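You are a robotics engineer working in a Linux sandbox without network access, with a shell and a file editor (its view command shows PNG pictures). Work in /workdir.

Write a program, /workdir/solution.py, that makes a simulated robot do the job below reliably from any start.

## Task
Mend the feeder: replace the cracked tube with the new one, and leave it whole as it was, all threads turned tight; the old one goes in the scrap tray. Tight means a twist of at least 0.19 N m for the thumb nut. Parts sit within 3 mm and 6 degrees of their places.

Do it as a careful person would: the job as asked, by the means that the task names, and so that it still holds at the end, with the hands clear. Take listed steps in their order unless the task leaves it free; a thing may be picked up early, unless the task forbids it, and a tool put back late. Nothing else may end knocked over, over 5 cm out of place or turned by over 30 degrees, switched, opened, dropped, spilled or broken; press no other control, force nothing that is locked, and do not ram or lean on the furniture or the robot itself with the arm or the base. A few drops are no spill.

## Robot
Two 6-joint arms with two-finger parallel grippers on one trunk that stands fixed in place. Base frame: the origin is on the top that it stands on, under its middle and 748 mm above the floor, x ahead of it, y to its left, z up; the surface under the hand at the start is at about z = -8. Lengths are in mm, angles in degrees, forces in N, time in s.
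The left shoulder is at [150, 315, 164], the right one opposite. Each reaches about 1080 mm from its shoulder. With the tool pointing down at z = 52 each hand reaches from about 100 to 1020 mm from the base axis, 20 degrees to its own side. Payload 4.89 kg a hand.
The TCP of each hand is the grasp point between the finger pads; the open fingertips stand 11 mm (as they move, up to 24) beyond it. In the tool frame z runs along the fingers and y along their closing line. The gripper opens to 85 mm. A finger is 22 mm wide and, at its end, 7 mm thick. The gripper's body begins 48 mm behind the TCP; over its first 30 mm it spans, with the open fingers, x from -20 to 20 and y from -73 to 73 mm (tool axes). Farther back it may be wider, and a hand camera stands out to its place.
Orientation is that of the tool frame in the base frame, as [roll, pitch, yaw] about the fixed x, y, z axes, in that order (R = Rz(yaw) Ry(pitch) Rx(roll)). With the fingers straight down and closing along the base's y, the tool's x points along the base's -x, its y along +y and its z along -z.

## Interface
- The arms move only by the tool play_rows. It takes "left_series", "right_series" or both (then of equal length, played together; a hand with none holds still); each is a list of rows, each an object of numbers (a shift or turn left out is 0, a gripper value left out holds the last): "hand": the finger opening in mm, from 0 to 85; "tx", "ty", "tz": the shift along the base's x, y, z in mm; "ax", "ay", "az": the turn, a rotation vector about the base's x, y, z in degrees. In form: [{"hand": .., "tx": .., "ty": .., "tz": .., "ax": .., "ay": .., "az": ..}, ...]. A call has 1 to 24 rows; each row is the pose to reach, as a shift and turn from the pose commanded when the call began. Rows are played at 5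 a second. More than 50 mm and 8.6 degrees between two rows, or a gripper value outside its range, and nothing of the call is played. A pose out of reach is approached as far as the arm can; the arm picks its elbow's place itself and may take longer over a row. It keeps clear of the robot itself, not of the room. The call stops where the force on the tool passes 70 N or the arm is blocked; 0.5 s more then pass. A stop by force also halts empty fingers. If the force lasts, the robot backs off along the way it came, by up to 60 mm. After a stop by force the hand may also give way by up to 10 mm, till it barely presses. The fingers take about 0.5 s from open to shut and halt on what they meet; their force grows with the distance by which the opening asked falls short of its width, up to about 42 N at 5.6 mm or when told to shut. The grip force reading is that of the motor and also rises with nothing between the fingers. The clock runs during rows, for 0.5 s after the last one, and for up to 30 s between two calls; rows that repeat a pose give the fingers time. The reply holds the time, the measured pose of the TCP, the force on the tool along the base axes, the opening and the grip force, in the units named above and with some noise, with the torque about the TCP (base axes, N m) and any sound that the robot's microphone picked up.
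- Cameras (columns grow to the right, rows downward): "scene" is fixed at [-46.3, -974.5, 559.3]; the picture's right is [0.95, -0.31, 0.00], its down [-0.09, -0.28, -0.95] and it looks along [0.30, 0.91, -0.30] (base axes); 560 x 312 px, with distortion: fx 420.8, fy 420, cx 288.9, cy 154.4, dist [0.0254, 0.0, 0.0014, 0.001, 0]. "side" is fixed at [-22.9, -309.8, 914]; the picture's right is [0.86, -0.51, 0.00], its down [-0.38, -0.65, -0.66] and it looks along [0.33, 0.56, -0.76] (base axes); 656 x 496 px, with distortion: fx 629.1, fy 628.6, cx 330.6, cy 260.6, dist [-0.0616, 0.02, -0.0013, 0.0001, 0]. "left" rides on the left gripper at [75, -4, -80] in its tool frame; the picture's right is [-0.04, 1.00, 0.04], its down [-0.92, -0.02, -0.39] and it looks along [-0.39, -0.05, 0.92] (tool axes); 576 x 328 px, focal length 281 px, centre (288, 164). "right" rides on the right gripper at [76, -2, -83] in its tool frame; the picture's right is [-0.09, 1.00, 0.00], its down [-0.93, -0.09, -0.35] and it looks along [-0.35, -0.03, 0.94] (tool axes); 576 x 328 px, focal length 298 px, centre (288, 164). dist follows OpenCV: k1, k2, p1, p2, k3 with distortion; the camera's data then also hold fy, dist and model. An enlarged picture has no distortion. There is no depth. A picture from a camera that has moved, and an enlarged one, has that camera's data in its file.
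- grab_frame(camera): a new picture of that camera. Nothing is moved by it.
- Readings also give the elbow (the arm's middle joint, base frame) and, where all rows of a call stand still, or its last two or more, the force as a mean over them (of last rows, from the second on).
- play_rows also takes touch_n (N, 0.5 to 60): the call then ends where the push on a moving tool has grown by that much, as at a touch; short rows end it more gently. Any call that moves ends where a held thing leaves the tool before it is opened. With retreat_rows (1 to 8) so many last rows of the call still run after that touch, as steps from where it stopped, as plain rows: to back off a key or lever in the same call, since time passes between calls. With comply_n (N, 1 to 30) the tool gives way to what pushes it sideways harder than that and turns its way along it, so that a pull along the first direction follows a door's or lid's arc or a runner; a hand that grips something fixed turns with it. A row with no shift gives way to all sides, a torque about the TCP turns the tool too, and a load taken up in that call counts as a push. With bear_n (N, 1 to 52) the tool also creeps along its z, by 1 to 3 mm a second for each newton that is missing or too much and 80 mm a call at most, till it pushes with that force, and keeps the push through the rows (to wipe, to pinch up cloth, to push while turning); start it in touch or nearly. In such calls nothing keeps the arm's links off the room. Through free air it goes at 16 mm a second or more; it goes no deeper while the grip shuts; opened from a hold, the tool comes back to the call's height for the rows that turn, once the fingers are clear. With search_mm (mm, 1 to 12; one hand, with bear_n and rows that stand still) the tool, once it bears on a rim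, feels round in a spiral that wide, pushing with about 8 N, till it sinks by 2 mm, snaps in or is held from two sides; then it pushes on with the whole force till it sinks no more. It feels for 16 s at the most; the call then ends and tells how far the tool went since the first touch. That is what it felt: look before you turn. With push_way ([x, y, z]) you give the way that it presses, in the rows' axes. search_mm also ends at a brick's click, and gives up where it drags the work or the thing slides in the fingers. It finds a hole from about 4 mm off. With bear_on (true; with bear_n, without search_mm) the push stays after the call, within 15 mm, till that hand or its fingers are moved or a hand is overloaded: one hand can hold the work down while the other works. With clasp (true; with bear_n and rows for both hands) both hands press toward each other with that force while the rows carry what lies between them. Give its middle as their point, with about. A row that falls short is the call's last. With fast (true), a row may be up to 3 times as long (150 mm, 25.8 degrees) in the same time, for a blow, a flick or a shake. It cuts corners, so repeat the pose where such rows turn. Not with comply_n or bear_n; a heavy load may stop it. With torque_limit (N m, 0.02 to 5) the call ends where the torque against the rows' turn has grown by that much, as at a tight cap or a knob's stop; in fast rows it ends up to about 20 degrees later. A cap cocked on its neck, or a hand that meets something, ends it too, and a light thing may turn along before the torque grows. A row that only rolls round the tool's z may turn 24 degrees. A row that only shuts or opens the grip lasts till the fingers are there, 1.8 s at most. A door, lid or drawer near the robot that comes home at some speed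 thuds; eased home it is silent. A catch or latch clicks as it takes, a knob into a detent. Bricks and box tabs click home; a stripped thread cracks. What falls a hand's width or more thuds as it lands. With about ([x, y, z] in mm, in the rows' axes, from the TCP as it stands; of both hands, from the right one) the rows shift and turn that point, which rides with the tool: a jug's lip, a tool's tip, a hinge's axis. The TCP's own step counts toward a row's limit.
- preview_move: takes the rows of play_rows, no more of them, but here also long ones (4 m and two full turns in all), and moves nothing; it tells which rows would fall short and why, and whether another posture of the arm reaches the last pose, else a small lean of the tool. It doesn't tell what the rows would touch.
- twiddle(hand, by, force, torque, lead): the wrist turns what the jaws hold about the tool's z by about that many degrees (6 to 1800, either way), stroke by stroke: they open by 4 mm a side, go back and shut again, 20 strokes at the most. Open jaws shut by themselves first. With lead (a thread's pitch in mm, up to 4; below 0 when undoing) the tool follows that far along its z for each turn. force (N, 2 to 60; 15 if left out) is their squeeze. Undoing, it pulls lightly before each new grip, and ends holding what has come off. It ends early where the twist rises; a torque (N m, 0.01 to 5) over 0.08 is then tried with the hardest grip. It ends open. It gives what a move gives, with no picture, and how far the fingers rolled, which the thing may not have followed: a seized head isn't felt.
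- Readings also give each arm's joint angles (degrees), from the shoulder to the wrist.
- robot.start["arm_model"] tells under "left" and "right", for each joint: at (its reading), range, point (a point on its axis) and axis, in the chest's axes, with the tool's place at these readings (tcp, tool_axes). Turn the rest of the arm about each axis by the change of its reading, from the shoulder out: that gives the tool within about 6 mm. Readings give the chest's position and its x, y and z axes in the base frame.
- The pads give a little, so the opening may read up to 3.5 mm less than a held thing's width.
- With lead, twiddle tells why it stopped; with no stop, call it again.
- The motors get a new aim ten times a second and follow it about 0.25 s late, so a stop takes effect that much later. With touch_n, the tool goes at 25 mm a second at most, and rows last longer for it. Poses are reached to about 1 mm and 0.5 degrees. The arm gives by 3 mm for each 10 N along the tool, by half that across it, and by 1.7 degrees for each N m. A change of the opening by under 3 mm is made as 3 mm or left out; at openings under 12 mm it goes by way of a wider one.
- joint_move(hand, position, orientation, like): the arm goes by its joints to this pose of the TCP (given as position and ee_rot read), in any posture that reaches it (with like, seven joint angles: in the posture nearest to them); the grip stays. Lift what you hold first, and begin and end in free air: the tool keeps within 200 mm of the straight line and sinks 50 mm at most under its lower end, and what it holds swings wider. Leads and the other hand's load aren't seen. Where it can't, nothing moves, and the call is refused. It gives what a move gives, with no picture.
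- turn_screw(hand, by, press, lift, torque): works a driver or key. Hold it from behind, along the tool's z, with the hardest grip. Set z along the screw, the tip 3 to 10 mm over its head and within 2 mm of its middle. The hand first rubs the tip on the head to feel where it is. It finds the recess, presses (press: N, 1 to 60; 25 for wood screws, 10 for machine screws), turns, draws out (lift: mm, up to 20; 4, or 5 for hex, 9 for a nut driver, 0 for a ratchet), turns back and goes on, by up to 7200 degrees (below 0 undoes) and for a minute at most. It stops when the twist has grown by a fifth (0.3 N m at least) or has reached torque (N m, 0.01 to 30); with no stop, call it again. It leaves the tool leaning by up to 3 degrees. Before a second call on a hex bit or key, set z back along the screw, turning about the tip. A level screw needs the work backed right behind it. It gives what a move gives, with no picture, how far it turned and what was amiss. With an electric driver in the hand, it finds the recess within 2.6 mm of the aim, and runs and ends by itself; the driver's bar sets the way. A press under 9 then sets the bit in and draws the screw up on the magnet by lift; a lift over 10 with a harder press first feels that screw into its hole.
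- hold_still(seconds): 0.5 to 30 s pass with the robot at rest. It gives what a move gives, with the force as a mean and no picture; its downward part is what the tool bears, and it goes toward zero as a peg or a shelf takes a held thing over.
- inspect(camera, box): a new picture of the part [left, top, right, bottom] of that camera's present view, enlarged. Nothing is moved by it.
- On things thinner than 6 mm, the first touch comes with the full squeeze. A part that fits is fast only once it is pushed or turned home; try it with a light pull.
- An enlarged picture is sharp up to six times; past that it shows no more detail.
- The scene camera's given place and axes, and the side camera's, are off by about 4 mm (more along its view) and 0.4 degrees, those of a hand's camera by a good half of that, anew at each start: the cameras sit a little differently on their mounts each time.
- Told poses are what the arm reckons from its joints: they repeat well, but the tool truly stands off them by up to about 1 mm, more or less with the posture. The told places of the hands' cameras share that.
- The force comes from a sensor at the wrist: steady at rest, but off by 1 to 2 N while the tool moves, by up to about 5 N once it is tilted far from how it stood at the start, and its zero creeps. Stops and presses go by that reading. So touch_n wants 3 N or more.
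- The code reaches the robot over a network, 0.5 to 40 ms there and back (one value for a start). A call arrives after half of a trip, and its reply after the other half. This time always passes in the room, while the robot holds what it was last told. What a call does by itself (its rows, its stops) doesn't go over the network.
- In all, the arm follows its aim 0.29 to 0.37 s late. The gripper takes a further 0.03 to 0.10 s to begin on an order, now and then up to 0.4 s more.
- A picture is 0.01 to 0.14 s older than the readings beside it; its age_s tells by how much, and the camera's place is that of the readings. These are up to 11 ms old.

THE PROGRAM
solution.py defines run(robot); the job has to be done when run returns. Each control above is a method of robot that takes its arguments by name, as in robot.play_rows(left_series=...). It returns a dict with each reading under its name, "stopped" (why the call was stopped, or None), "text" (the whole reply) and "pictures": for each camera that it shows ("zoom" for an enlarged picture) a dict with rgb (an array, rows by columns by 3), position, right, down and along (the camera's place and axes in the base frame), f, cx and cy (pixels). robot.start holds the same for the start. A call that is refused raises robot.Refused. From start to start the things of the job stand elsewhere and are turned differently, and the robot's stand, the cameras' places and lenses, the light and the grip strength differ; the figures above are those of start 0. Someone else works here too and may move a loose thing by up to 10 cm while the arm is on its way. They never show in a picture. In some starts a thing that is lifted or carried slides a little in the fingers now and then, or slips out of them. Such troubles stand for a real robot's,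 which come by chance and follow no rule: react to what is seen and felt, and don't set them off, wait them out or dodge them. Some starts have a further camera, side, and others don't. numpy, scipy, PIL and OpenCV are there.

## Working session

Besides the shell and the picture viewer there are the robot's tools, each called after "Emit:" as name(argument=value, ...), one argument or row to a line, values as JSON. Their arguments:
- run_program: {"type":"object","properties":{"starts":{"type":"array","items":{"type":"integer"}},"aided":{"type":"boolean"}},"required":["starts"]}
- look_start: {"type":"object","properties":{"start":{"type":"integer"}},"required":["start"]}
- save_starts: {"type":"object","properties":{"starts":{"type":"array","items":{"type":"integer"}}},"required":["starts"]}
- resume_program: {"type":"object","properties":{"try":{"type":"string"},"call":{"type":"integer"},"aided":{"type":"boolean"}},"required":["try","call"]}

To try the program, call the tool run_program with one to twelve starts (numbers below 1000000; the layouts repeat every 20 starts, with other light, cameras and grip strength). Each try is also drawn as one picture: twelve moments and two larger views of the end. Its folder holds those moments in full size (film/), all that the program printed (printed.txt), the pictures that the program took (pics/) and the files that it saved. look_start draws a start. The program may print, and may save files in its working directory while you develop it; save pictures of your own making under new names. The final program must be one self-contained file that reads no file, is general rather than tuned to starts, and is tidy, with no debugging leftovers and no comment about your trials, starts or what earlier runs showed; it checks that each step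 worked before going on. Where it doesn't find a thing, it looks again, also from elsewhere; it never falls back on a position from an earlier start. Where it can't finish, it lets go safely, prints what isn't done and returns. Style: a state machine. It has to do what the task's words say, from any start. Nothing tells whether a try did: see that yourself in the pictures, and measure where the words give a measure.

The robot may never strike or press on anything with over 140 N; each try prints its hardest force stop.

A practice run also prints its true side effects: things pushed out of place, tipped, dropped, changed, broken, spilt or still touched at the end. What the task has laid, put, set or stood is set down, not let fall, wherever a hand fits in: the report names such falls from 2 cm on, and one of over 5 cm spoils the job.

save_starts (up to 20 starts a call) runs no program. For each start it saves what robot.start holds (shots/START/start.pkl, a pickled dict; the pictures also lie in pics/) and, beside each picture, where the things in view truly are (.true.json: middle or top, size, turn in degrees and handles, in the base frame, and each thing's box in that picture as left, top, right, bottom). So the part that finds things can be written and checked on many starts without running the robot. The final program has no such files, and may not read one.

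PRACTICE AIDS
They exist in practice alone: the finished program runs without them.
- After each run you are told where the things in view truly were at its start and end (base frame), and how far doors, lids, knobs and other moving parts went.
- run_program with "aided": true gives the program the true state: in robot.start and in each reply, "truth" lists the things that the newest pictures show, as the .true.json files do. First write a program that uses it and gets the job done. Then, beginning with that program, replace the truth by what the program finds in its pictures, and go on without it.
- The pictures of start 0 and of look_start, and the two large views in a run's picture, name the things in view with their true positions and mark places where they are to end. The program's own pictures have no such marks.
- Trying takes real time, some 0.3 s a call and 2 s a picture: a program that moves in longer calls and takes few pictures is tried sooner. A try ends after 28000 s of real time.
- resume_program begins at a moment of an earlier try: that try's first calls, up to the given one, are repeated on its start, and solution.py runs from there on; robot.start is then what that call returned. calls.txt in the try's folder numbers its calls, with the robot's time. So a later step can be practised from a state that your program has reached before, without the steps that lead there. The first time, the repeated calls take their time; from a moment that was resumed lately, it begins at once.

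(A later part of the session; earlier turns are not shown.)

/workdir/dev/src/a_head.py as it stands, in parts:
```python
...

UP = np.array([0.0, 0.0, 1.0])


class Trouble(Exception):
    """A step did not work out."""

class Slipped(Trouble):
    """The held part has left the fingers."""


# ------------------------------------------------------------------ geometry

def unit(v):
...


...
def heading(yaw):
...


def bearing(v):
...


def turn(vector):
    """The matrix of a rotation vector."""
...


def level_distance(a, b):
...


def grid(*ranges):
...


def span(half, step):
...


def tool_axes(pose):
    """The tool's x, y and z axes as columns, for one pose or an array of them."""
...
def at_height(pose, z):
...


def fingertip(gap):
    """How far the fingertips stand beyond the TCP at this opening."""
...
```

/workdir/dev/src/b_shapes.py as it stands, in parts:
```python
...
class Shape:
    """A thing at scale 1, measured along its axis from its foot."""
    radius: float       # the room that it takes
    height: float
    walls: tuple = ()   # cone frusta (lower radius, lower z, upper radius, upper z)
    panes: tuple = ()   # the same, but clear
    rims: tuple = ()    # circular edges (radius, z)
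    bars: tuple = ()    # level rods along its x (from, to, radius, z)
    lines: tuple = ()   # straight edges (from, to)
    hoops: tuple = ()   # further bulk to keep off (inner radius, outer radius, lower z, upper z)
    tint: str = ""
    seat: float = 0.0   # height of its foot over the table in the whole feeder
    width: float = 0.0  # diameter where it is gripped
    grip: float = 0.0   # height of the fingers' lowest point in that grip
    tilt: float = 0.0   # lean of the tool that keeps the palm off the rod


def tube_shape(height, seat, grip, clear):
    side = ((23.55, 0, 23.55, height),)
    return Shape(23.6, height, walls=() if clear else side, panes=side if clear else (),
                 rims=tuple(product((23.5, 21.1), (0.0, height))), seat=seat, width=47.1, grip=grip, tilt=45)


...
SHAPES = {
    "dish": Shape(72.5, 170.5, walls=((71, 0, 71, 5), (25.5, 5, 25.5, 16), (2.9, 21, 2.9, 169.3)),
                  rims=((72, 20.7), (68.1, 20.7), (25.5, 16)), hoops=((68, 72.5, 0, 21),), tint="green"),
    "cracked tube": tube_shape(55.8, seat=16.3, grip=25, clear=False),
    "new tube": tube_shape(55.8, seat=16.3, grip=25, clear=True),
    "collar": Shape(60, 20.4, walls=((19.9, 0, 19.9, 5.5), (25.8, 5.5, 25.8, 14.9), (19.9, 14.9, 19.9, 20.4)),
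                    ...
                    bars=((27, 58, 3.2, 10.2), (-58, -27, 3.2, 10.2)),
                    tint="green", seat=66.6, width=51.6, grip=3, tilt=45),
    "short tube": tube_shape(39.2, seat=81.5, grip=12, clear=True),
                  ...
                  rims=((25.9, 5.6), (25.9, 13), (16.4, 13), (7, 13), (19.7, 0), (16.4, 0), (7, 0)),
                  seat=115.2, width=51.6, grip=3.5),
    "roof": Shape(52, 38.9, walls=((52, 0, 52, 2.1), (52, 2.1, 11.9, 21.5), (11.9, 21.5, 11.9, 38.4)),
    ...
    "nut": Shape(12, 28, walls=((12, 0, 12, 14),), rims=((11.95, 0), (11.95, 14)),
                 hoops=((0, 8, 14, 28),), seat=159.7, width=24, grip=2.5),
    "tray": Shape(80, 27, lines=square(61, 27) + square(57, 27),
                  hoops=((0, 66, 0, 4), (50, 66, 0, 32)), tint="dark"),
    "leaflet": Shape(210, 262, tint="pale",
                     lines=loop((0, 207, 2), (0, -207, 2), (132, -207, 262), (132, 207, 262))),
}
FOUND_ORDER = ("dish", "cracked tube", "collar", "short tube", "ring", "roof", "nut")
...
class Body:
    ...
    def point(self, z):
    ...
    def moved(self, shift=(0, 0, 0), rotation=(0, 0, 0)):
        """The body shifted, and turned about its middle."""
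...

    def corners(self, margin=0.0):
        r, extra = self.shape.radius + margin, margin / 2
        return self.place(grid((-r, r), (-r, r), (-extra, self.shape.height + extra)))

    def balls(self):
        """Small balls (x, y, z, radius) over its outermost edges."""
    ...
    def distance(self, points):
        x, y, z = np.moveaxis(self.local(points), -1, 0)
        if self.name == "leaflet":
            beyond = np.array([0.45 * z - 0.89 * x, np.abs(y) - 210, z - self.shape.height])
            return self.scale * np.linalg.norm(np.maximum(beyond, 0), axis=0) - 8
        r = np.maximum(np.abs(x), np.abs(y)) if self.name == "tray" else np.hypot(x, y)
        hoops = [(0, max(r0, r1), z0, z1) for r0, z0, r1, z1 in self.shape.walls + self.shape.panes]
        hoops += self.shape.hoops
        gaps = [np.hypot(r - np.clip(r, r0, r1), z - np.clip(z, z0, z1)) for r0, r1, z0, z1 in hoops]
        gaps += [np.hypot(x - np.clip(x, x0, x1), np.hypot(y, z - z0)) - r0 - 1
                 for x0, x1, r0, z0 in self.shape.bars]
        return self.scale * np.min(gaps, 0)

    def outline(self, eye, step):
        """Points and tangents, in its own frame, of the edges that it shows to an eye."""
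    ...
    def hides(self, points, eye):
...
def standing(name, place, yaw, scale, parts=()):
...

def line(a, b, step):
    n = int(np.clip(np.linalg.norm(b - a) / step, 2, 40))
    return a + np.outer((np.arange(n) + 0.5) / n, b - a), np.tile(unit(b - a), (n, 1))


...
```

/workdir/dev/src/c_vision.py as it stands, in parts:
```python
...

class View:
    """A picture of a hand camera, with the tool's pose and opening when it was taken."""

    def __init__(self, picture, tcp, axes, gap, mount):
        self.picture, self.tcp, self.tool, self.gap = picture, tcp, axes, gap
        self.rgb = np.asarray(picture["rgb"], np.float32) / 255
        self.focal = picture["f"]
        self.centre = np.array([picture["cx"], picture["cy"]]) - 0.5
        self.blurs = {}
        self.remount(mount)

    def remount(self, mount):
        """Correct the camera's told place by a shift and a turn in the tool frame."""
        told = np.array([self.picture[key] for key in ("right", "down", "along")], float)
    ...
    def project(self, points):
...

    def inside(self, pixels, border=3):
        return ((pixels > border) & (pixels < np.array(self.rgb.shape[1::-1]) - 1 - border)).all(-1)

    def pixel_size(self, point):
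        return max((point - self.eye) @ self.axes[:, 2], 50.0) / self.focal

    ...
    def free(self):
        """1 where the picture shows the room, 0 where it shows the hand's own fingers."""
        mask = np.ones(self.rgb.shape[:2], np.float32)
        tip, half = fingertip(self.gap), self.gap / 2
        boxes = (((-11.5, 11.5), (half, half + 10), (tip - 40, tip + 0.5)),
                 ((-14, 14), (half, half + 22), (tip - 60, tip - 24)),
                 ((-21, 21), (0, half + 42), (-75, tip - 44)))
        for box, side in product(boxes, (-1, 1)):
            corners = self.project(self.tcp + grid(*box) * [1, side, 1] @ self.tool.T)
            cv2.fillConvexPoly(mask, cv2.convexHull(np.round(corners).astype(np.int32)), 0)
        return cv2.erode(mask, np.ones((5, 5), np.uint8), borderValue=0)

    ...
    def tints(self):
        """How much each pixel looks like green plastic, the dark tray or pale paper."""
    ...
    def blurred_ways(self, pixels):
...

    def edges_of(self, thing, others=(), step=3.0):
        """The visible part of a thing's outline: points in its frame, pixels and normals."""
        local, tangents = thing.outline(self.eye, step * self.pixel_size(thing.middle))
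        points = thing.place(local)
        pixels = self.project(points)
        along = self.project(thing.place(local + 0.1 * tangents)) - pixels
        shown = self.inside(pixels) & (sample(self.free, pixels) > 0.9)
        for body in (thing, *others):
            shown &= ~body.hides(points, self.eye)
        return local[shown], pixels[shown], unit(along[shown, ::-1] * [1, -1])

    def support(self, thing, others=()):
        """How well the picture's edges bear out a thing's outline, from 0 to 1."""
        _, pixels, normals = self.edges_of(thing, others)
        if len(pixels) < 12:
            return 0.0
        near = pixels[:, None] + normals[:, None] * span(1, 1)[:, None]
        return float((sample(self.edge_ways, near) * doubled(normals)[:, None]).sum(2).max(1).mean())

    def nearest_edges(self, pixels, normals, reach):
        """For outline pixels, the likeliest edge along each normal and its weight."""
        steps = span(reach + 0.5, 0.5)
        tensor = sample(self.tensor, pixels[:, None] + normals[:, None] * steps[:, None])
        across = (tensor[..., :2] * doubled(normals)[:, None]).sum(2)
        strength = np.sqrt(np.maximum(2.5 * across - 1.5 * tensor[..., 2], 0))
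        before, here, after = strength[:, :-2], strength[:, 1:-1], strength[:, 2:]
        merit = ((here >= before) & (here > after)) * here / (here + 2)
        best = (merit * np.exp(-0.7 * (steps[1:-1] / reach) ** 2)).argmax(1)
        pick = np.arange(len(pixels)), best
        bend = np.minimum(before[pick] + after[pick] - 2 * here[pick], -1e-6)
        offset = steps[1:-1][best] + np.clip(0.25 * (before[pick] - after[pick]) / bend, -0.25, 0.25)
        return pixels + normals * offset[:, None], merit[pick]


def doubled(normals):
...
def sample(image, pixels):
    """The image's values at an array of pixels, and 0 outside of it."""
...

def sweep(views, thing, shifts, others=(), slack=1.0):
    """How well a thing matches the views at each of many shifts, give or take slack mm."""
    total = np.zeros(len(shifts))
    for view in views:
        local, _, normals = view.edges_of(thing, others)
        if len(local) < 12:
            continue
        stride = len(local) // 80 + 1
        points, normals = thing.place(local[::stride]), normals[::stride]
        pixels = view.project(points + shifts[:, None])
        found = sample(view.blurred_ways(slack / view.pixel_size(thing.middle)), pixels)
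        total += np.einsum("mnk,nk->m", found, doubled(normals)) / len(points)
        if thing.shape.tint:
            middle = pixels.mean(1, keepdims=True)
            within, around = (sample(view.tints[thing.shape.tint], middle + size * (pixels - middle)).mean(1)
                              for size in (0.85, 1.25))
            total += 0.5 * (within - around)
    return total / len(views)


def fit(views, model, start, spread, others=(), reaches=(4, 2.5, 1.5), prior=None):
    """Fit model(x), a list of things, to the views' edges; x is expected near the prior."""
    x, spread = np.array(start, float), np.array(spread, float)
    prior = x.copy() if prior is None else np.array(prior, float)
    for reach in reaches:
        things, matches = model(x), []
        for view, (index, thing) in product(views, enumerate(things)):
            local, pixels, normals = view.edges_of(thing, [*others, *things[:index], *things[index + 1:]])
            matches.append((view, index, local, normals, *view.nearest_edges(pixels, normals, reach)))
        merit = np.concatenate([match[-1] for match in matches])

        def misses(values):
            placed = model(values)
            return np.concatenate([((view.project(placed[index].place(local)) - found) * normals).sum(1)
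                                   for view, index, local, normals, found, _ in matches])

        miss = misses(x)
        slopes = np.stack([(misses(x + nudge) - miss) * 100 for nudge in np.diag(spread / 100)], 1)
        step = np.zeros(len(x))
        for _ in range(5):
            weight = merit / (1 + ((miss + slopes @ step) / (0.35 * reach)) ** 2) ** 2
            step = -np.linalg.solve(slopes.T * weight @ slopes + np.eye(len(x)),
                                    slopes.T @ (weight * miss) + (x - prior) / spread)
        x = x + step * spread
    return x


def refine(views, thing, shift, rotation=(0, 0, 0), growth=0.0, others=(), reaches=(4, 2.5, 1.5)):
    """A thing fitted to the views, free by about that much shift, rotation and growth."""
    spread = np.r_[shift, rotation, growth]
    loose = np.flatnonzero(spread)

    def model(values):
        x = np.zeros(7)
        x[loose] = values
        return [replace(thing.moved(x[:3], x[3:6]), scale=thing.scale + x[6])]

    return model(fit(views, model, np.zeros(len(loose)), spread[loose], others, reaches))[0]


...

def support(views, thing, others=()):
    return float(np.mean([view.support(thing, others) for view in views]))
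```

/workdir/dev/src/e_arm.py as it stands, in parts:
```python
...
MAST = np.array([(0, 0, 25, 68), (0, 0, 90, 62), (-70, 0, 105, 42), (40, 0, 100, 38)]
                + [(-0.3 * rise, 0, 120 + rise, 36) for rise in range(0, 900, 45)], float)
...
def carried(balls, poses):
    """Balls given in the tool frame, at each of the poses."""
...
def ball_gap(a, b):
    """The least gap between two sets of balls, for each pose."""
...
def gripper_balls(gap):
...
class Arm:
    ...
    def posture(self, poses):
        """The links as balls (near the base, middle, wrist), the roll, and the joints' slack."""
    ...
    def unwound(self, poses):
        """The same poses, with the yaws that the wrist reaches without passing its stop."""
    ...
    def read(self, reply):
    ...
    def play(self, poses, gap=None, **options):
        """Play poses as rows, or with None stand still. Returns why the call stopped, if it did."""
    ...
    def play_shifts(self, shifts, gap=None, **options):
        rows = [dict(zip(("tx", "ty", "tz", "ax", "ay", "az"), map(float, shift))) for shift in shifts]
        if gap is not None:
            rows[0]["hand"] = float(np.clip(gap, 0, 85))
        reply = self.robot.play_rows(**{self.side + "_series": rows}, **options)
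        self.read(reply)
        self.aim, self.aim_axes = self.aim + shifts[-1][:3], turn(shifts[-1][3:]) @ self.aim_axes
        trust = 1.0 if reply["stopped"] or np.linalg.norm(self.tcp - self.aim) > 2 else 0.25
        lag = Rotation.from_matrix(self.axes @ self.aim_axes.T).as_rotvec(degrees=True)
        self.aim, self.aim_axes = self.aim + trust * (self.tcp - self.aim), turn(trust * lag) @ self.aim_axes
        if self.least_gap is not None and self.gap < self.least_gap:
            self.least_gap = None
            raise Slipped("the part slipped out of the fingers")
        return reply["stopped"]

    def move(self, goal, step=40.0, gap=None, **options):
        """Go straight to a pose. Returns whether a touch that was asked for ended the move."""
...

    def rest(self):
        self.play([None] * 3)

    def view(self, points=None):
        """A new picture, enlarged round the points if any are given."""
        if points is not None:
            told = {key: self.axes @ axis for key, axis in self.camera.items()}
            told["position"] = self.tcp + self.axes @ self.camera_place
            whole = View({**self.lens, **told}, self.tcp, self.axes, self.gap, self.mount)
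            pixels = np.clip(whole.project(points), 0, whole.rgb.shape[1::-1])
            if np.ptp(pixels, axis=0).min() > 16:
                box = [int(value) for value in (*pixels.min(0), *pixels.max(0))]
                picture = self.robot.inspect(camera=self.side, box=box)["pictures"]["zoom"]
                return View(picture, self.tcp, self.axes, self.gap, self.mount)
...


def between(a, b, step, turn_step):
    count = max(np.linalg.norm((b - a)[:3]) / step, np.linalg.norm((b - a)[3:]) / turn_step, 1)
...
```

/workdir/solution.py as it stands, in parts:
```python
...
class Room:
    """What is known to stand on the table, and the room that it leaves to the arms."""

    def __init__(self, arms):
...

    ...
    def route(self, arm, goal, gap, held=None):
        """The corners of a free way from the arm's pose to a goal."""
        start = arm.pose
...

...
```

```bash
cd /workdir/dev && python3 - <<'EOF'
p='src/a_head.py'; s=open(p).read()
s=s.replace("UP = np.array([0.0, 0.0, 1.0])\n","AXES = np.eye(3)\nLEVEL, UP = AXES[:2], AXES[2]\n")
s=s.replace('''class Slipped(Trouble):
    """The held part has left the fingers."""


''','')
open(p,'w').write(s)

p='src/b_shapes.py'; s=open(p).read()
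s=s.replace("(132, -207, 262), (132, 207, 262)","(147, -207, 262), (147, 207, 262)").replace("0.45 * z - 0.89 * x","0.49 * z - 0.87 * x")
s=s.replace('''    tint: str = ""
''','''    tint: str = ""
    period: float = 0   # the turn after which it looks the same; 0 if it is round
    leans: tuple = (0,)  # the leans of its axis at which it can come to rest
''')
s=s.replace("seat=seat, width=47.1, grip=grip, tilt=45)","leans=(0, 90),\n                 seat=seat, width=47.1, grip=grip, tilt=45)")
s=s.replace('tint="green", seat=66.6','tint="green", period=180, leans=(0, 90), seat=66.6')
s=s.replace('seat=115.2','leans=(0, 90, 180), seat=115.2')
s=s.replace('seat=159.7','leans=(0, 90), seat=159.7')
s=s.replace('tint="dark")','tint="dark", period=90)')
s=s.replace('''    def corners(self, margin=0.0):
        r, extra = self.shape.radius + margin, margin / 2
        return self.place(grid((-r, r), (-r, r), (-extra, self.shape.height + extra)))
''','''    def hull(self, margin=0.0):
        """Points round it, with a margin."""
        ring = (self.shape.radius + margin) * heading(np.arange(0, 360, 30.0))
        return self.place(np.r_[ring - margin / 2 * UP, ring + (self.shape.height + margin / 2) * UP])
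''')
s=s.replace('''def line(a, b, step):''','''def resting(name, table, scale, leans):
    """The ways in which a part can rest on the table, with its middle over the origin."""
    shape, ways = SHAPES[name], []
    for lean in leans:
        for yaw in np.arange(0, 360, 20) if lean % 180 else span(shape.period / 2, 10):
            part = standing(name, (0, 0, 0), 0, scale).moved(rotation=(lean, 0, 0)).moved(rotation=yaw * UP)
            lowest = min(part.point(z)[2] - r * scale * np.sin(np.radians(lean)) for r, z in shape.rims)
            ways.append(part.moved((table - lowest) * UP))
    return ways


def line(a, b, step):''')
open(p,'w').write(s)

p='src/c_vision.py'; s=open(p).read()
s=s.replace('''    """A picture of a hand camera, with the tool's pose and opening when it was taken."""

    def __init__(self, picture, tcp, axes, gap, mount):
        self.picture, self.tcp, self.tool, self.gap = picture, tcp, axes, gap
''','''    """A picture of a hand camera, with how the hand and the robot's links stood for it."""

    def __init__(self, picture, tcp, axes, gap, mount, links=()):
        self.picture, self.tcp, self.tool, self.gap, self.links = picture, tcp, axes, gap, links
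''')
s=s.replace("0 where it shows the hand's own fingers.","0 where it shows the robot itself.")
s=s.replace('''        for box, side in product(boxes, (-1, 1)):
            corners = self.project(self.tcp + grid(*box) * [1, side, 1] @ self.tool.T)
            cv2.fillConvexPoly(mask, cv2.convexHull(np.round(corners).astype(np.int32)), 0)
''','''        solids = [self.tcp + grid(*box) * [1, side, 1] @ self.tool.T for box, side in product(boxes, (-1, 1))]
        solids += [ball[:3] + ball[3] * BALL for ball in self.links
                   if (ball[:3] - self.eye) @ self.axes[:, 2] > ball[3] + 30]
        for solid in solids:
            cv2.fillConvexPoly(mask, cv2.convexHull(np.round(self.project(solid)).astype(np.int32)), 0)
''')
s=s.replace("class View:","BALL = unit(grid(*[(-2, -1, 1, 2)] * 3))\n\n\nclass View:")
a=s.index("    def support(self, thing"); b=s.index("    def nearest_edges")
s=s[:a]+'''    def agreement(self, thing, others=()):
        """For each visible point of a thing's outline, how clearly an edge runs there."""
        _, pixels, normals = self.edges_of(thing, others)
        near = pixels[:, None] + normals[:, None] * span(1, 1)[:, None]
        return (sample(self.edge_ways, near) * doubled(normals)[:, None]).sum(2).max(1)

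'''+s[b:]
a=s.index("def sweep("); b=s.index("def fit(")
s=s[:a]+'''def support(views, thing, others=()):
    """How well the views bear out a thing's outline, from 0 to 1."""
    agreement = np.concatenate([view.agreement(thing, others) for view in views])
    return float(agreement.sum() / max(len(agreement), 30))


def sweep(views, thing, shifts, slack):
    """How well a thing matches the views at each of many shifts, give or take slack mm."""
    total, shown = np.zeros((2, len(shifts)))
    for view in views:
        local, _, normals = view.facing(thing)
        stride = len(local) // 80 + 1
        pixels = view.project(thing.place(local[::stride]) + shifts[:, None])
        found = sample(view.blurred_ways(slack / view.pixel_size(thing.middle)), pixels)
        total += np.einsum("mnk,nk->m", found, doubled(normals[::stride])) / pixels.shape[1]
        shown += sample(view.free, pixels).mean(1)
        if thing.shape.tint:
            middle = pixels.mean(1, keepdims=True)
            within, around = (sample(view.tints[thing.shape.tint], middle + size * (pixels - middle)).mean(1)
                              for size in (0.85, 1.25))
            total += 0.5 * (within - around)
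    return total / np.sqrt(shown + 0.1)


'''+s[b:]
a=s.index("    def edges_of("); b=s.index("    def agreement")
s=s[:a]+'''    def facing(self, thing, others=()):
        """The part of a thing's outline that nothing hides: points in its frame, pixels, normals."""
        local, tangents = thing.outline(self.eye, 3 * self.pixel_size(thing.middle))
        points = thing.place(local)
        pixels = self.project(points)
        along = self.project(thing.place(local + 0.1 * tangents)) - pixels
        shown = ~np.any([body.hides(points, self.eye) for body in (thing, *others)], 0)
        return local[shown], pixels[shown], unit(along[shown, ::-1] * [1, -1])

    def edges_of(self, thing, others=()):
        local, pixels, normals = self.facing(thing, others)
        shown = sample(self.free, pixels) > 0.9
        return local[shown], pixels[shown], normals[shown]

'''+s[b:]
a=s.index("    def inside("); b=s.index("    def pixel_size")
s=s[:a]+s[b:]
s=s[:s.index("def refine(")]+'''def refine(views, thing, shifts, turns=(), growth=0.0, others=(), reaches=(4, 2.5, 1.5)):
    """A thing fitted to the views, free by about these shifts, turns and growth."""
    freedoms = [np.r_[shift, 0, 0, 0, 0] for shift in shifts] + [np.r_[0, 0, 0, spin, 0] for spin in turns]
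    freedoms = np.array(freedoms + [[0, 0, 0, 0, 0, 0, growth]])

    def model(amounts):
        x = amounts @ freedoms
        return [replace(thing.moved(x[:3], x[3:6]), scale=thing.scale + x[6])]

    return model(fit(views, model, np.zeros(len(freedoms)), np.ones(len(freedoms)), others, reaches))[0]


def level_shifts(half, step):
    return grid(span(half, step), span(half, step), [0])


def best_match(views, guesses, shifts, slack):
    """The score and the placing of the guess that, shifted, matches the views best."""
    scores = np.array([sweep(views, guess, shifts, slack) for guess in guesses])
    which, where = np.unravel_index(scores.argmax(), scores.shape)
    return scores.max(), guesses[which].moved(shifts[where])


def sight(view, thing, others=(), reach=12.0):
    """Where a view shows a thing, near where it is thought to be, with the support for that."""
    step = max(1.5, 2 * view.pixel_size(thing.middle))
    guesses = [thing.moved(rotation=spin * thing.axes[:, 2]) for spin in span(thing.shape.period / 2, 3)]
    _, thing = best_match([view], guesses, level_shifts(reach, step), step / 2)
    if thing.lean % 180 > 1:
        thing = refine([view], thing, np.diag([4, 4, 2]), np.diag([4, 4, 10]), 0, others, (12, 8, 6, 4, 2.5, 1.5))
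    else:
        thing = refine([view], thing, 3 * LEVEL, [3 * UP] * bool(thing.shape.period), 0, others)
    return support([view], thing, others), thing


def search(views, guesses, area, step, allowed):
    """The likeliest placings in an area (x0, x1, y0, y1) of guesses that are over the origin."""
    tile, matches, found = 120.0, [], []
    for centre in grid(*(np.arange(low, high, tile) + tile / 2 for low, high in (area[:2], area[2:])), [0]):
        shifts = level_shifts(tile / 2, step)
        shifts = shifts[allowed(centre + shifts)]
        if len(shifts):
            matches.append(best_match(views, [guess.moved(centre) for guess in guesses], shifts, step / 2))
    for _, thing in sorted(matches, key=lambda match: -match[0]):
        if all(level_distance(thing.middle, other.middle) > 25 for other in found):
            found.append(thing)
    return found


def register(views, cameras, feeder, reaches):
    """Fit the feeder along with the cameras' mounts; cameras tells whose each view is."""
    count = max(cameras) + 1

    def model(x):
        for view, camera in zip(views, cameras):
            view.remount(x[4:].reshape(count, 6)[camera])
        return [replace(feeder, at=x[:3], scale=x[3])]

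    x = fit(views, model, [*feeder.at, feeder.scale] + [0] * 6 * count,
            [10, 10, 6, 0.1] + [2, 2, 3, 0.3, 0.3, 0.3] * count, reaches=reaches)
    return model(x)[0], x[4:].reshape(count, 6)


'''
open(p,'w').write(s)

p='src/e_arm.py'; s=open(p).read()
s=s.replace('raise Slipped("the part slipped out of the fingers")','raise Trouble("the part slipped out of the fingers")')
a=s.index("    def view(self"); b=s.index("def between(")
s=s[:a]+'''    def picture(self, points=None):
        """A new picture, enlarged round the points if any are given."""
        if points is not None:
            told = {key: self.axes @ axis for key, axis in self.camera.items()}
            told["position"] = self.tcp + self.axes @ self.camera_place
            whole = View({**self.lens, **told}, self.tcp, self.axes, self.gap, self.mount)
            size = np.array(whole.rgb.shape[1::-1])
            pixels = np.clip(whole.project(points), 0, size)
            half = size / 2 * max(*np.ptp(pixels, axis=0) / size, 1 / 6)
            middle = np.clip((pixels.min(0) + pixels.max(0)) / 2, half, size - half)
            box = [int(round(value)) for value in (*(middle - half), *(middle + half))]
            return self.robot.inspect(camera=self.side, box=box)["pictures"]["zoom"]
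        return self.robot.grab_frame(camera=self.side)["pictures"][self.side]


'''+s[b:]
s=s.replace('''    def rest(self):
        self.play([None] * 3)
''','''    def pause(self):
        self.play([None] * 3)
''')
open(p,'w').write(s)
EOF
cat > src/f_plan.py <<'EOF'
# ------------------------------------------------------------------ planning

MARGIN = 4.0
STAND_OFF = 70.0
YAWS = np.arange(0, 360, 10.0)
SPINS = sorted(span(180, 30), key=abs)[:-1]


def backed_off(poses, rise=STAND_OFF):
    """Poses drawn back along the fingers until they have risen by so much."""
    along = tool_axes(poses)[..., 2]
    poses = poses.copy()
    poses[..., :3] -= along * rise / np.maximum(-along[..., 2:], 0.7)
    return poses


def poses_holding(points, place, yaws, tilts):
    """Tool poses that bring points of the tool frame to a place."""
    poses = np.zeros((len(yaws), 5))
    poses[:, 3], poses[:, 4] = yaws, tilts
    poses[:, :3] = place - (tool_axes(poses) @ np.asarray(points, float)[..., None])[..., 0]
    return poses


def standing_poses(part, grips, place, spin=0.0):
    """For grips on a part, the poses that stand it upright at a place, turned by spin."""
    axes = tool_axes(grips)
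    feet = np.einsum("ni,nij->nj", part.at - grips[:, :3], axes)
    axis = part.axes[:, 2] @ axes
    return poses_holding(feet, place, grips[:, 3] + spin, np.degrees(np.arctan2(-axis[:, 0], -axis[:, 2])))


def grip_width(part):
    return part.shape.width * part.scale


def opening(part):
    return min(grip_width(part) + 22, 85)


def grip_poses(part, table):
    """Tool poses that grip a part across its axis, with the fingertips off the table."""
    if part.lean > 1:
        side, slant = grid((1, -1), (45, 0, -45)).T
        yaws, tilts = bearing(part.axes[:, 2]) + 90 - 90 * side, slant - side * part.lean
    else:
        yaws = part.yaw + grid((0, 180), span(40, 10)).sum(1) if part.shape.bars else YAWS
        slant = tilts = np.full(len(yaws), part.shape.tilt)
    tip = fingertip(grip_width(part))
    corners = np.outer(np.sign(slant), [11, 0, 0]) + tip * UP
    poses = poses_holding(corners, part.point(part.shape.grip), yaws, tilts)
    depth = tip * np.cos(np.radians(tilts)) + 11 * np.abs(np.sin(np.radians(tilts)))
    poses[:, 2] = np.maximum(poses[:, 2], table + depth + 2)
    return poses[np.abs(tilts) < 75]


@dataclass
class Transfer:
    """How a part is to be moved: by which arm and grip, where to and at what yaw of the tool."""
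    arm: Arm
    grip: np.ndarray
    place: np.ndarray
    yaw: float


class Room:
    """What is known to stand on the table, and the room that it leaves to the arms."""

    def __init__(self, arms):
        self.arms = arms
        self.things = {}
        self.table = 0.0
        self.depth = 400.0  # beyond this x the table is not ours, and tall things may stand there

    def others(self, *names):
        return [thing for name, thing in self.things.items() if name not in names]

    def gaps(self, balls, skip=()):
        """The gap between each ball and the nearest thing."""
        centres, radii = balls[..., :3], balls[..., 3]
        gaps = [thing.distance(centres) for thing in self.others(*skip)]
        gaps.append(np.where(radii > 10, centres[..., 2] - self.table + MARGIN, np.inf))
        gaps.append(np.maximum(self.depth - centres[..., 0], centres[..., 2] - 210))
        gaps.append(180 - self.things["leaflet"].local(centres)[..., 0])
        return np.min(gaps, 0) - radii

    def clearance(self, arm, poses, gap, held=None, skip=()):
        """The free room round an arm at each pose; at a thing in skip, the fingers work closely."""
        (near, middle, far), _, _, slack = arm.posture(poses)
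        hand = carried(np.concatenate([gripper_balls(gap)] + ([held.balls()] if held else [])), poses)
        links = np.concatenate([near[:, 3:], middle, far], 1)
        other = next(other for other in self.arms if other is not arm)
        fixed = np.concatenate([MAST, other.balls(other.rest_pose)])[None]
        closeness = np.where(hand[..., 3] < 10, 2.5, 1.0) if skip else 1.0
        return np.min([(self.gaps(hand, skip) * closeness).min(1), self.gaps(links, skip).min(1) - 8,
                       3 * slack + MARGIN, ball_gap(np.concatenate([links, hand], 1), fixed) - 15,
                       ball_gap(np.concatenate([far[:, 4:], hand], 1), near) - 15], 0)

    def room_to_handle(self, arm, part, poses, top):
        """The least room on the ways to and from grips on a part, which is lifted up to top."""
        lift = np.maximum(top - poses[:, 2:3], STAND_OFF) * [0, 0, 1, 0, 0]
        room = np.full(len(poses), 25.0)
        for stage in (poses, backed_off(poses), poses + lift, backed_off(poses, STAND_OFF / 2), poses + lift / 2):
            left = room >= MARGIN
            if left.any():
                room[left] = np.minimum(room[left], self.clearance(arm, stage[left], opening(part), skip=[part.name]))
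        return room

    def transfer(self, arm, part, grips, goals):
        """The best way to bring a part to one of the goals (cost, place, spin), or None."""
        rod_top = self.things["feeder"].point(SHAPES["dish"].height)[2] + 50
        grips = arm.unwound(grips)
        room = self.room_to_handle(arm, part, grips, rod_top)
        grips, grip_costs = grips[room >= MARGIN], (0.05 * np.abs(grips[:, 3] - arm.pose[3]) - room)[room >= MARGIN]
        options = []
        for cost, place, spin in goals if len(grips) else ():
            ends = arm.unwound(standing_poses(part, grips, place, spin))
            room = self.room_to_handle(arm, part, ends, rod_top)
            costs = np.where(room >= MARGIN, cost + grip_costs - room + 0.1 * np.abs(ends - grips)[:, 3], np.inf)
            best = costs.argmin()
            if np.isfinite(costs[best]):
                options.append((costs[best], Transfer(arm, grips[best], place, ends[best, 3])))
            if len(options) == 8:
                break
        return min(options, key=lambda option: option[0], default=(0, None))[1]

    def route(self, arm, goal, gap, held=None):
        """The corners of a free way from the arm's pose to a goal."""
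        start = arm.pose
        needed = min(15, self.clearance(arm, np.array([start, goal]), gap, held).min() - 1)
        top = max(start[2], goal[2])
        outward = np.r_[unit(((start + goal)[:3] / 2 - arm.base)[:2]), 0, 0, 0]
        ways = [[goal]]
        for swerve, z in product((0, 90, -90, 180), (top, top + 50, top + 110, 330, 420, 520, 670)):
            first, last = at_height(start, z), at_height(goal, z)
            middle = (first + last) / 2 * [1, 1, 1, 1, 0] + swerve * outward
            ways += [[first, middle, last, goal]] + [[first, last, goal]] * (swerve == 0)
        ways.sort(key=lambda way: sum(len(between(a, b, 8, 1.5)) for a, b in zip([start] + way, way)))
        for least, way in product((needed, min(needed, MARGIN)), ways):
            legs = list(zip([start] + way, way))
            if all(self.clearance(arm, between(a, b, 15, 5), gap, held).min() >= least for a, b in legs):
                return [b for a, b in legs if np.abs(b - a).max() > 1]
        raise Trouble(f"no free way was found for the {arm.side} arm")

    def bareness(self, spots, skip=()):
        """How far each spot of the table is from the nearest thing or the robot's feet."""
        spots = spots * [1, 1, 0] + (self.table + 4) * UP
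        return np.min([thing.distance(spots) for thing in self.others(*skip)]
                      + [np.abs(spots - arm.base)[:, :2].max(1) - 105 for arm in self.arms]
                      + [level_distance(spots, MAST[0]) - MAST[0, 3]], 0)

    def free_spots(self, part):
        """Places on the bare table where a part can be put by, with their costs, the best first."""
        feet = [self.things["leaflet"].place(np.array([0, y, 0])) for y in (-200, 200)]
        feet += [arm.base for arm in self.arms] + [thing.at for thing in self.others(part.name)]
        table = cv2.convexHull(np.float32(feet)[:, :2].copy())
        spots = grid(np.arange(110, self.depth, 20), span(400, 20), [self.table])
        spots = spots[[cv2.pointPolygonTest(table, tuple(spot[:2]), True) > 30 for spot in spots]]
        room = self.bareness(spots, [part.name]) - part.shape.radius * part.scale
        costs = 0.2 * level_distance(spots, self.things["feeder"].at) - np.minimum(room, 50)
        return [(costs[index], spots[index]) for index in np.argsort(costs) if room[index] > 12]


EOF
cat > src/g_scout.py <<'EOF'
# ------------------------------------------------------------ finding things

TABLE_AREA = (-80, 520, -480, 600)
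SURE = 0.62  # the support from which a thing counts as seen


class Scout:
    """Looks over the table with both hands' cameras and keeps the room's things up to date."""

    def __init__(self, room):
        self.room, self.arms, self.things = room, room.arms, room.things

    def view(self, arm, points=None):
        links = np.concatenate([MAST] + [each.balls(each.pose) for each in self.arms])
        links = links[np.linalg.norm(links[:, :3] - arm.tcp, axis=1) > 160]
        return View(arm.picture(points), arm.tcp, arm.axes, arm.gap, arm.mount, links)

    def travel(self, arm, goal, gap=None, held=None):
        for pose in self.room.route(arm, arm.unwound(goal[None])[0], max(gap or 0, arm.gap), held):
            arm.move(pose, 30 if held else 40, gap)

    def overview(self, area):
        return [self.view(arm, grid(area[:2], area[2:], [self.room.table])) for arm in self.arms]

    def lookouts(self):
        """Bring the cameras to one viewpoint after another, beginning where they rest."""
        yield
        for shift, arm in product(((60, 120, 0, 0, -15), (60, -150, 0, 0, -15), (0, 0, 0, 0, 15)), self.arms):
            arm.move(arm.rest_pose + np.multiply(shift, [1, arm.inward, 1, 1, 1]))
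            yield
            arm.move(arm.rest_pose)

    def seek(self, name, attempt):
        """Make an attempt at finding a thing from each lookout in turn."""
        found = next(filter(None, (attempt() for _ in self.lookouts())), None)
        for arm in self.arms:
            if not arm.resting:
                arm.move(arm.rest_pose)
        if not found:
            raise Trouble(f"the {name} is nowhere to be seen")
        self.things[name] = found

    def closely(self, thing):
        """The support for a thing in enlarged pictures, and where they show it."""
        others = self.room.others(thing.name)
        arms = sorted(self.arms, key=lambda arm: not arm.calibrated)
        sightings = []
        for arm in arms:
            sightings.append(sight(self.view(arm, thing.hull(20)), thing, others))
            if sightings[-1][0] > 0.75:
                break
        return max(sightings, key=lambda sighting: sighting[0])

    def candidates(self, views, guesses, area, step):
        name = guesses[0].name
        return search(views, guesses, area, step, lambda spots: self.room.bareness(spots, [name]) > 8)[:4]

    def find_feeder(self, parts, scales):
        views = self.overview(TABLE_AREA)
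        guesses = [standing("feeder", self.room.table * UP, 0, scale, parts) for scale in scales]
        for guess in self.candidates(views, guesses, TABLE_AREA, 8):
            feeder, mounts = register(views, (0, 1), guess, (7, 5, 4, 2.5, 1.5))
            if support(views, feeder) > SURE:
                for arm, mount in zip(self.arms, mounts):
                    arm.mount = arm.mount if arm.calibrated else mount
                return feeder

    def find_fixture(self, name, views, yaws, scales, area):
        """Find the leaflet or the tray, whose yaw and size are not known."""
        guesses = [standing(name, self.room.table * UP, yaw, scale) for yaw, scale in product(yaws, scales)]
        others = self.room.others(name)
        fits = [refine(views, guess, 12 * LEVEL, [6 * UP], 0.06, others, (7, 5, 4, 2.5, 1.5))
                for guess in self.candidates(views, guesses, area, 9)]
        return surest((support(views, thing, others), thing) for thing in fits)

    def find_leaflet(self):
        return self.find_fixture("leaflet", [self.view(arm) for arm in self.arms],
                                 span(35, 5), (0.96, 1.02, 1.08), (260, 620, -360, 360))

    def find_tray(self):
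        return self.find_fixture("tray", self.overview(TABLE_AREA), span(40, 10), (1.0, 1.12), TABLE_AREA)

    def find_part(self, name, leans, areas):
        guesses = resting(name, self.room.table, self.things["feeder"].scale, leans)
        for area in areas:
            found = surest(map(self.closely, self.candidates(self.overview(area), guesses, area, 4)))
            if found:
                return found

    def discover(self):
        """Find all the things of the job as they stand at the beginning."""
        self.seek("feeder", lambda: self.find_feeder(FOUND_ORDER, (1.0, 1.1)))
        self.room.table = self.things["feeder"].at[2]
        self.seek("leaflet", self.find_leaflet)
        self.seek("tray", self.find_tray)
        self.seek("new tube", lambda: self.find_part("new tube", (0,), [TABLE_AREA]))

    def find_again(self, lost):
        name, (x, y, _) = lost.name, lost.middle
        if name == "feeder":
            self.seek(name, lambda: self.find_feeder(lost.parts, [lost.scale]))
            self.things[name] = lost.moved((self.things[name].at - lost.at) * [1, 1, 0])
        elif name == "tray":
            self.seek(name, self.find_tray)
        else:
            self.seek(name, lambda: self.find_part(name, lost.shape.leans,
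                                                   [(x - 120, x + 120, y - 120, y + 120), TABLE_AREA]))

    def missing(self):
        """Check on each loose thing; those that are not where they were are taken off the list."""
        lost = []
        for thing in self.room.others("leaflet"):
            sureness, seen = self.closely(thing)
            if sureness < SURE:
                lost.append(self.things.pop(thing.name))
            elif level_distance(seen.at, thing.at) > 4:
                self.things[thing.name] = seen
        return lost


def surest(sightings):
    """The best supported thing, if that is enough; the search ends at a beyond-doubt one."""
    best, found = SURE, None
    for sureness, thing in sightings:
        if sureness > best:
            best, found = sureness, thing
        if best > 0.8:
            break
    return found


EOF
grep -n "mean force\|heard" -r ../runs/008_start12/solution.py | head -3; sed -n '/^def run/,$p' ../runs/008_start12/solution.py | head -70; grep -v "^ *T " ../runs/008_start12/printed.txt | cut -c1-190 | head -40
```

```text
52:    print(tag,rep['clock'],rep['right_position'],rep['right_ee_rot'],'F',rep.get('right_mean force',rep['right_contact_force']),'M',rep['right_moment'],'g',rep['right_finger_gap'],rep['right_finger_force'],rep.get('heard',''),(rep['stopped'] or '')[:70])
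57:    def q(rep,tag): print(tag,rep['right_position'][2],rep['right_ee_rot'][2],'Fz',rep.get('right_mean force',rep['right_contact_force'])[2],'Mz',rep['right_moment'][2],rep.get('heard',''),(rep['stopped'] or '')[:150],[t['yaw'] for t in rep['truth'] if t['name'] in('thumb nut','feeder dish','perch collar')])
66:        if rep.get('heard'): break
def run(robot):
    b=B(robot)
    P=lambda rows,**k:b.up(robot.play_rows(right_series=rows,**k))
    def q(rep,tag): print(tag,rep['right_position'][2],rep['right_ee_rot'][2],'Fz',rep.get('right_mean force',rep['right_contact_force'])[2],'Mz',rep['right_moment'][2],rep.get('heard',''),(rep['stopped'] or '')[:150],[t['yaw'] for t in rep['truth'] if t['name'] in('thumb nut','feeder dish','perch collar')])
    b.snap('right','x')
    q(P([dict(hand=17)]),'grip')
    q(P([dict(tz=3)]*4),'pull'); q(P([dict(tz=-3)]*4),'back')
    q(P([{}]*4,bear_n=20),'bear'); q(P([{}]*2),'after')
    q(P([dict(tz=-6)]*3),'press')
    for i in range(6): q(P([dict(az=6)]),'undo')
    for i in range(22):
        rep=P([dict(az=-5)]); q(rep,'do')
        if rep.get('heard'): break
grip 187.7 58.0 Fz 2.47 Mz 0.01   [-81.0, -81.0, -81.0]
pull 187.7 58.0 Fz -4.69 Mz 0.02   [-81.0, -81.0, -81.0]
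back 187.7 58.0 Fz 2.15 Mz 0.0   [-81.0, -81.0, -81.0]
bear 187.6 58.0 Fz 17.4 Mz 0.01   [-81.0, -81.0, -81.0]
after 187.6 58.0 Fz 21.0 Mz 0.02   [-81.0, -81.0, -81.0]
press 187.6 58.1 Fz 33.19 Mz 0.03   [-81.0, -81.0, -81.0]
undo 187.6 63.5 Fz 33.4 Mz -0.22   [-81.0, -81.0, -76.0]
undo 187.6 69.6 Fz 32.2 Mz -0.17   [-81.0, -81.0, -70.0]
undo 187.6 76.0 Fz 36.0 Mz -0.13   [-81.0, -81.0, -63.0]
undo 187.7 82.1 Fz 34.8 Mz -0.07   [-81.0, -81.0, -57.0]
undo 187.7 88.0 Fz 34.8 Mz -0.03   [-81.0, -81.0, -52.0]
undo 187.7 93.9 Fz 35.1 Mz -0.03   [-81.0, -81.0, -46.0]
do 187.6 89.2 Fz 34.5 Mz 0.04   [-81.0, -81.0, -50.0]
do 187.6 84.3 Fz 35.3 Mz 0.07   [-81.0, -81.0, -55.0]
do 187.6 79.6 Fz 34.8 Mz 0.11   [-81.0, -81.0, -60.0]
do 187.6 74.5 Fz 32.7 Mz 0.15   [-81.0, -81.0, -65.0]
do 187.6 69.5 Fz 32.3 Mz 0.19   [-81.0, -81.0, -70.0]
do 187.6 64.7 Fz 32.5 Mz 0.23   [-81.0, -81.0, -75.0]
do 187.5 59.8 Fz 32.8 Mz 0.24   [-81.0, -81.0, -80.0]
do 187.3 55.3 Fz 30.8 Mz 0.58   [-82.0, -82.0, -82.0]
do 186.5 50.0 Fz 30.2 Mz 0.42   [-82.0, -82.0, -82.0]
do 186.2 47.8 Fz 28.6 Mz 0.4   [-82.0, -82.0, -82.0]
do 186.2 47.6 Fz 29.1 Mz 0.3   [-82.0, -82.0, -82.0]
do 186.0 47.1 Fz 28.5 Mz 0.24   [-82.0, -82.0, -82.0]
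do 186.2 46.7 Fz 28.2 Mz 0.13   [-83.0, -83.0, -83.0]
do 186.2 46.4 Fz 28.2 Mz 0.07   [-83.0, -83.0, -83.0]
do 186.0 46.1 Fz 27.8 Mz 0.08   [-83.0, -83.0, -83.0]
do 186.2 45.8 Fz 26.8 Mz 0.07   [-83.0, -83.0, -83.0]
do 185.9 45.4 Fz 27.9 Mz 0.02   [-84.0, -84.0, -84.0]
do 186.0 45.1 Fz 27.9 Mz -0.1   [-84.0, -84.0, -84.0]
do 186.0 44.9 Fz 27.7 Mz 0.18   [-84.0, -84.0, -84.0]
do 186.0 44.7 Fz 28.9 Mz 0.0   [-84.0, -84.0, -84.0]
do 186.0 44.4 Fz 28.7 Mz 0.06   [-84.0, -84.0, -84.0]
do 185.8 44.1 Fz 27.7 Mz 0.02   [-84.0, -84.0, -84.0]
```

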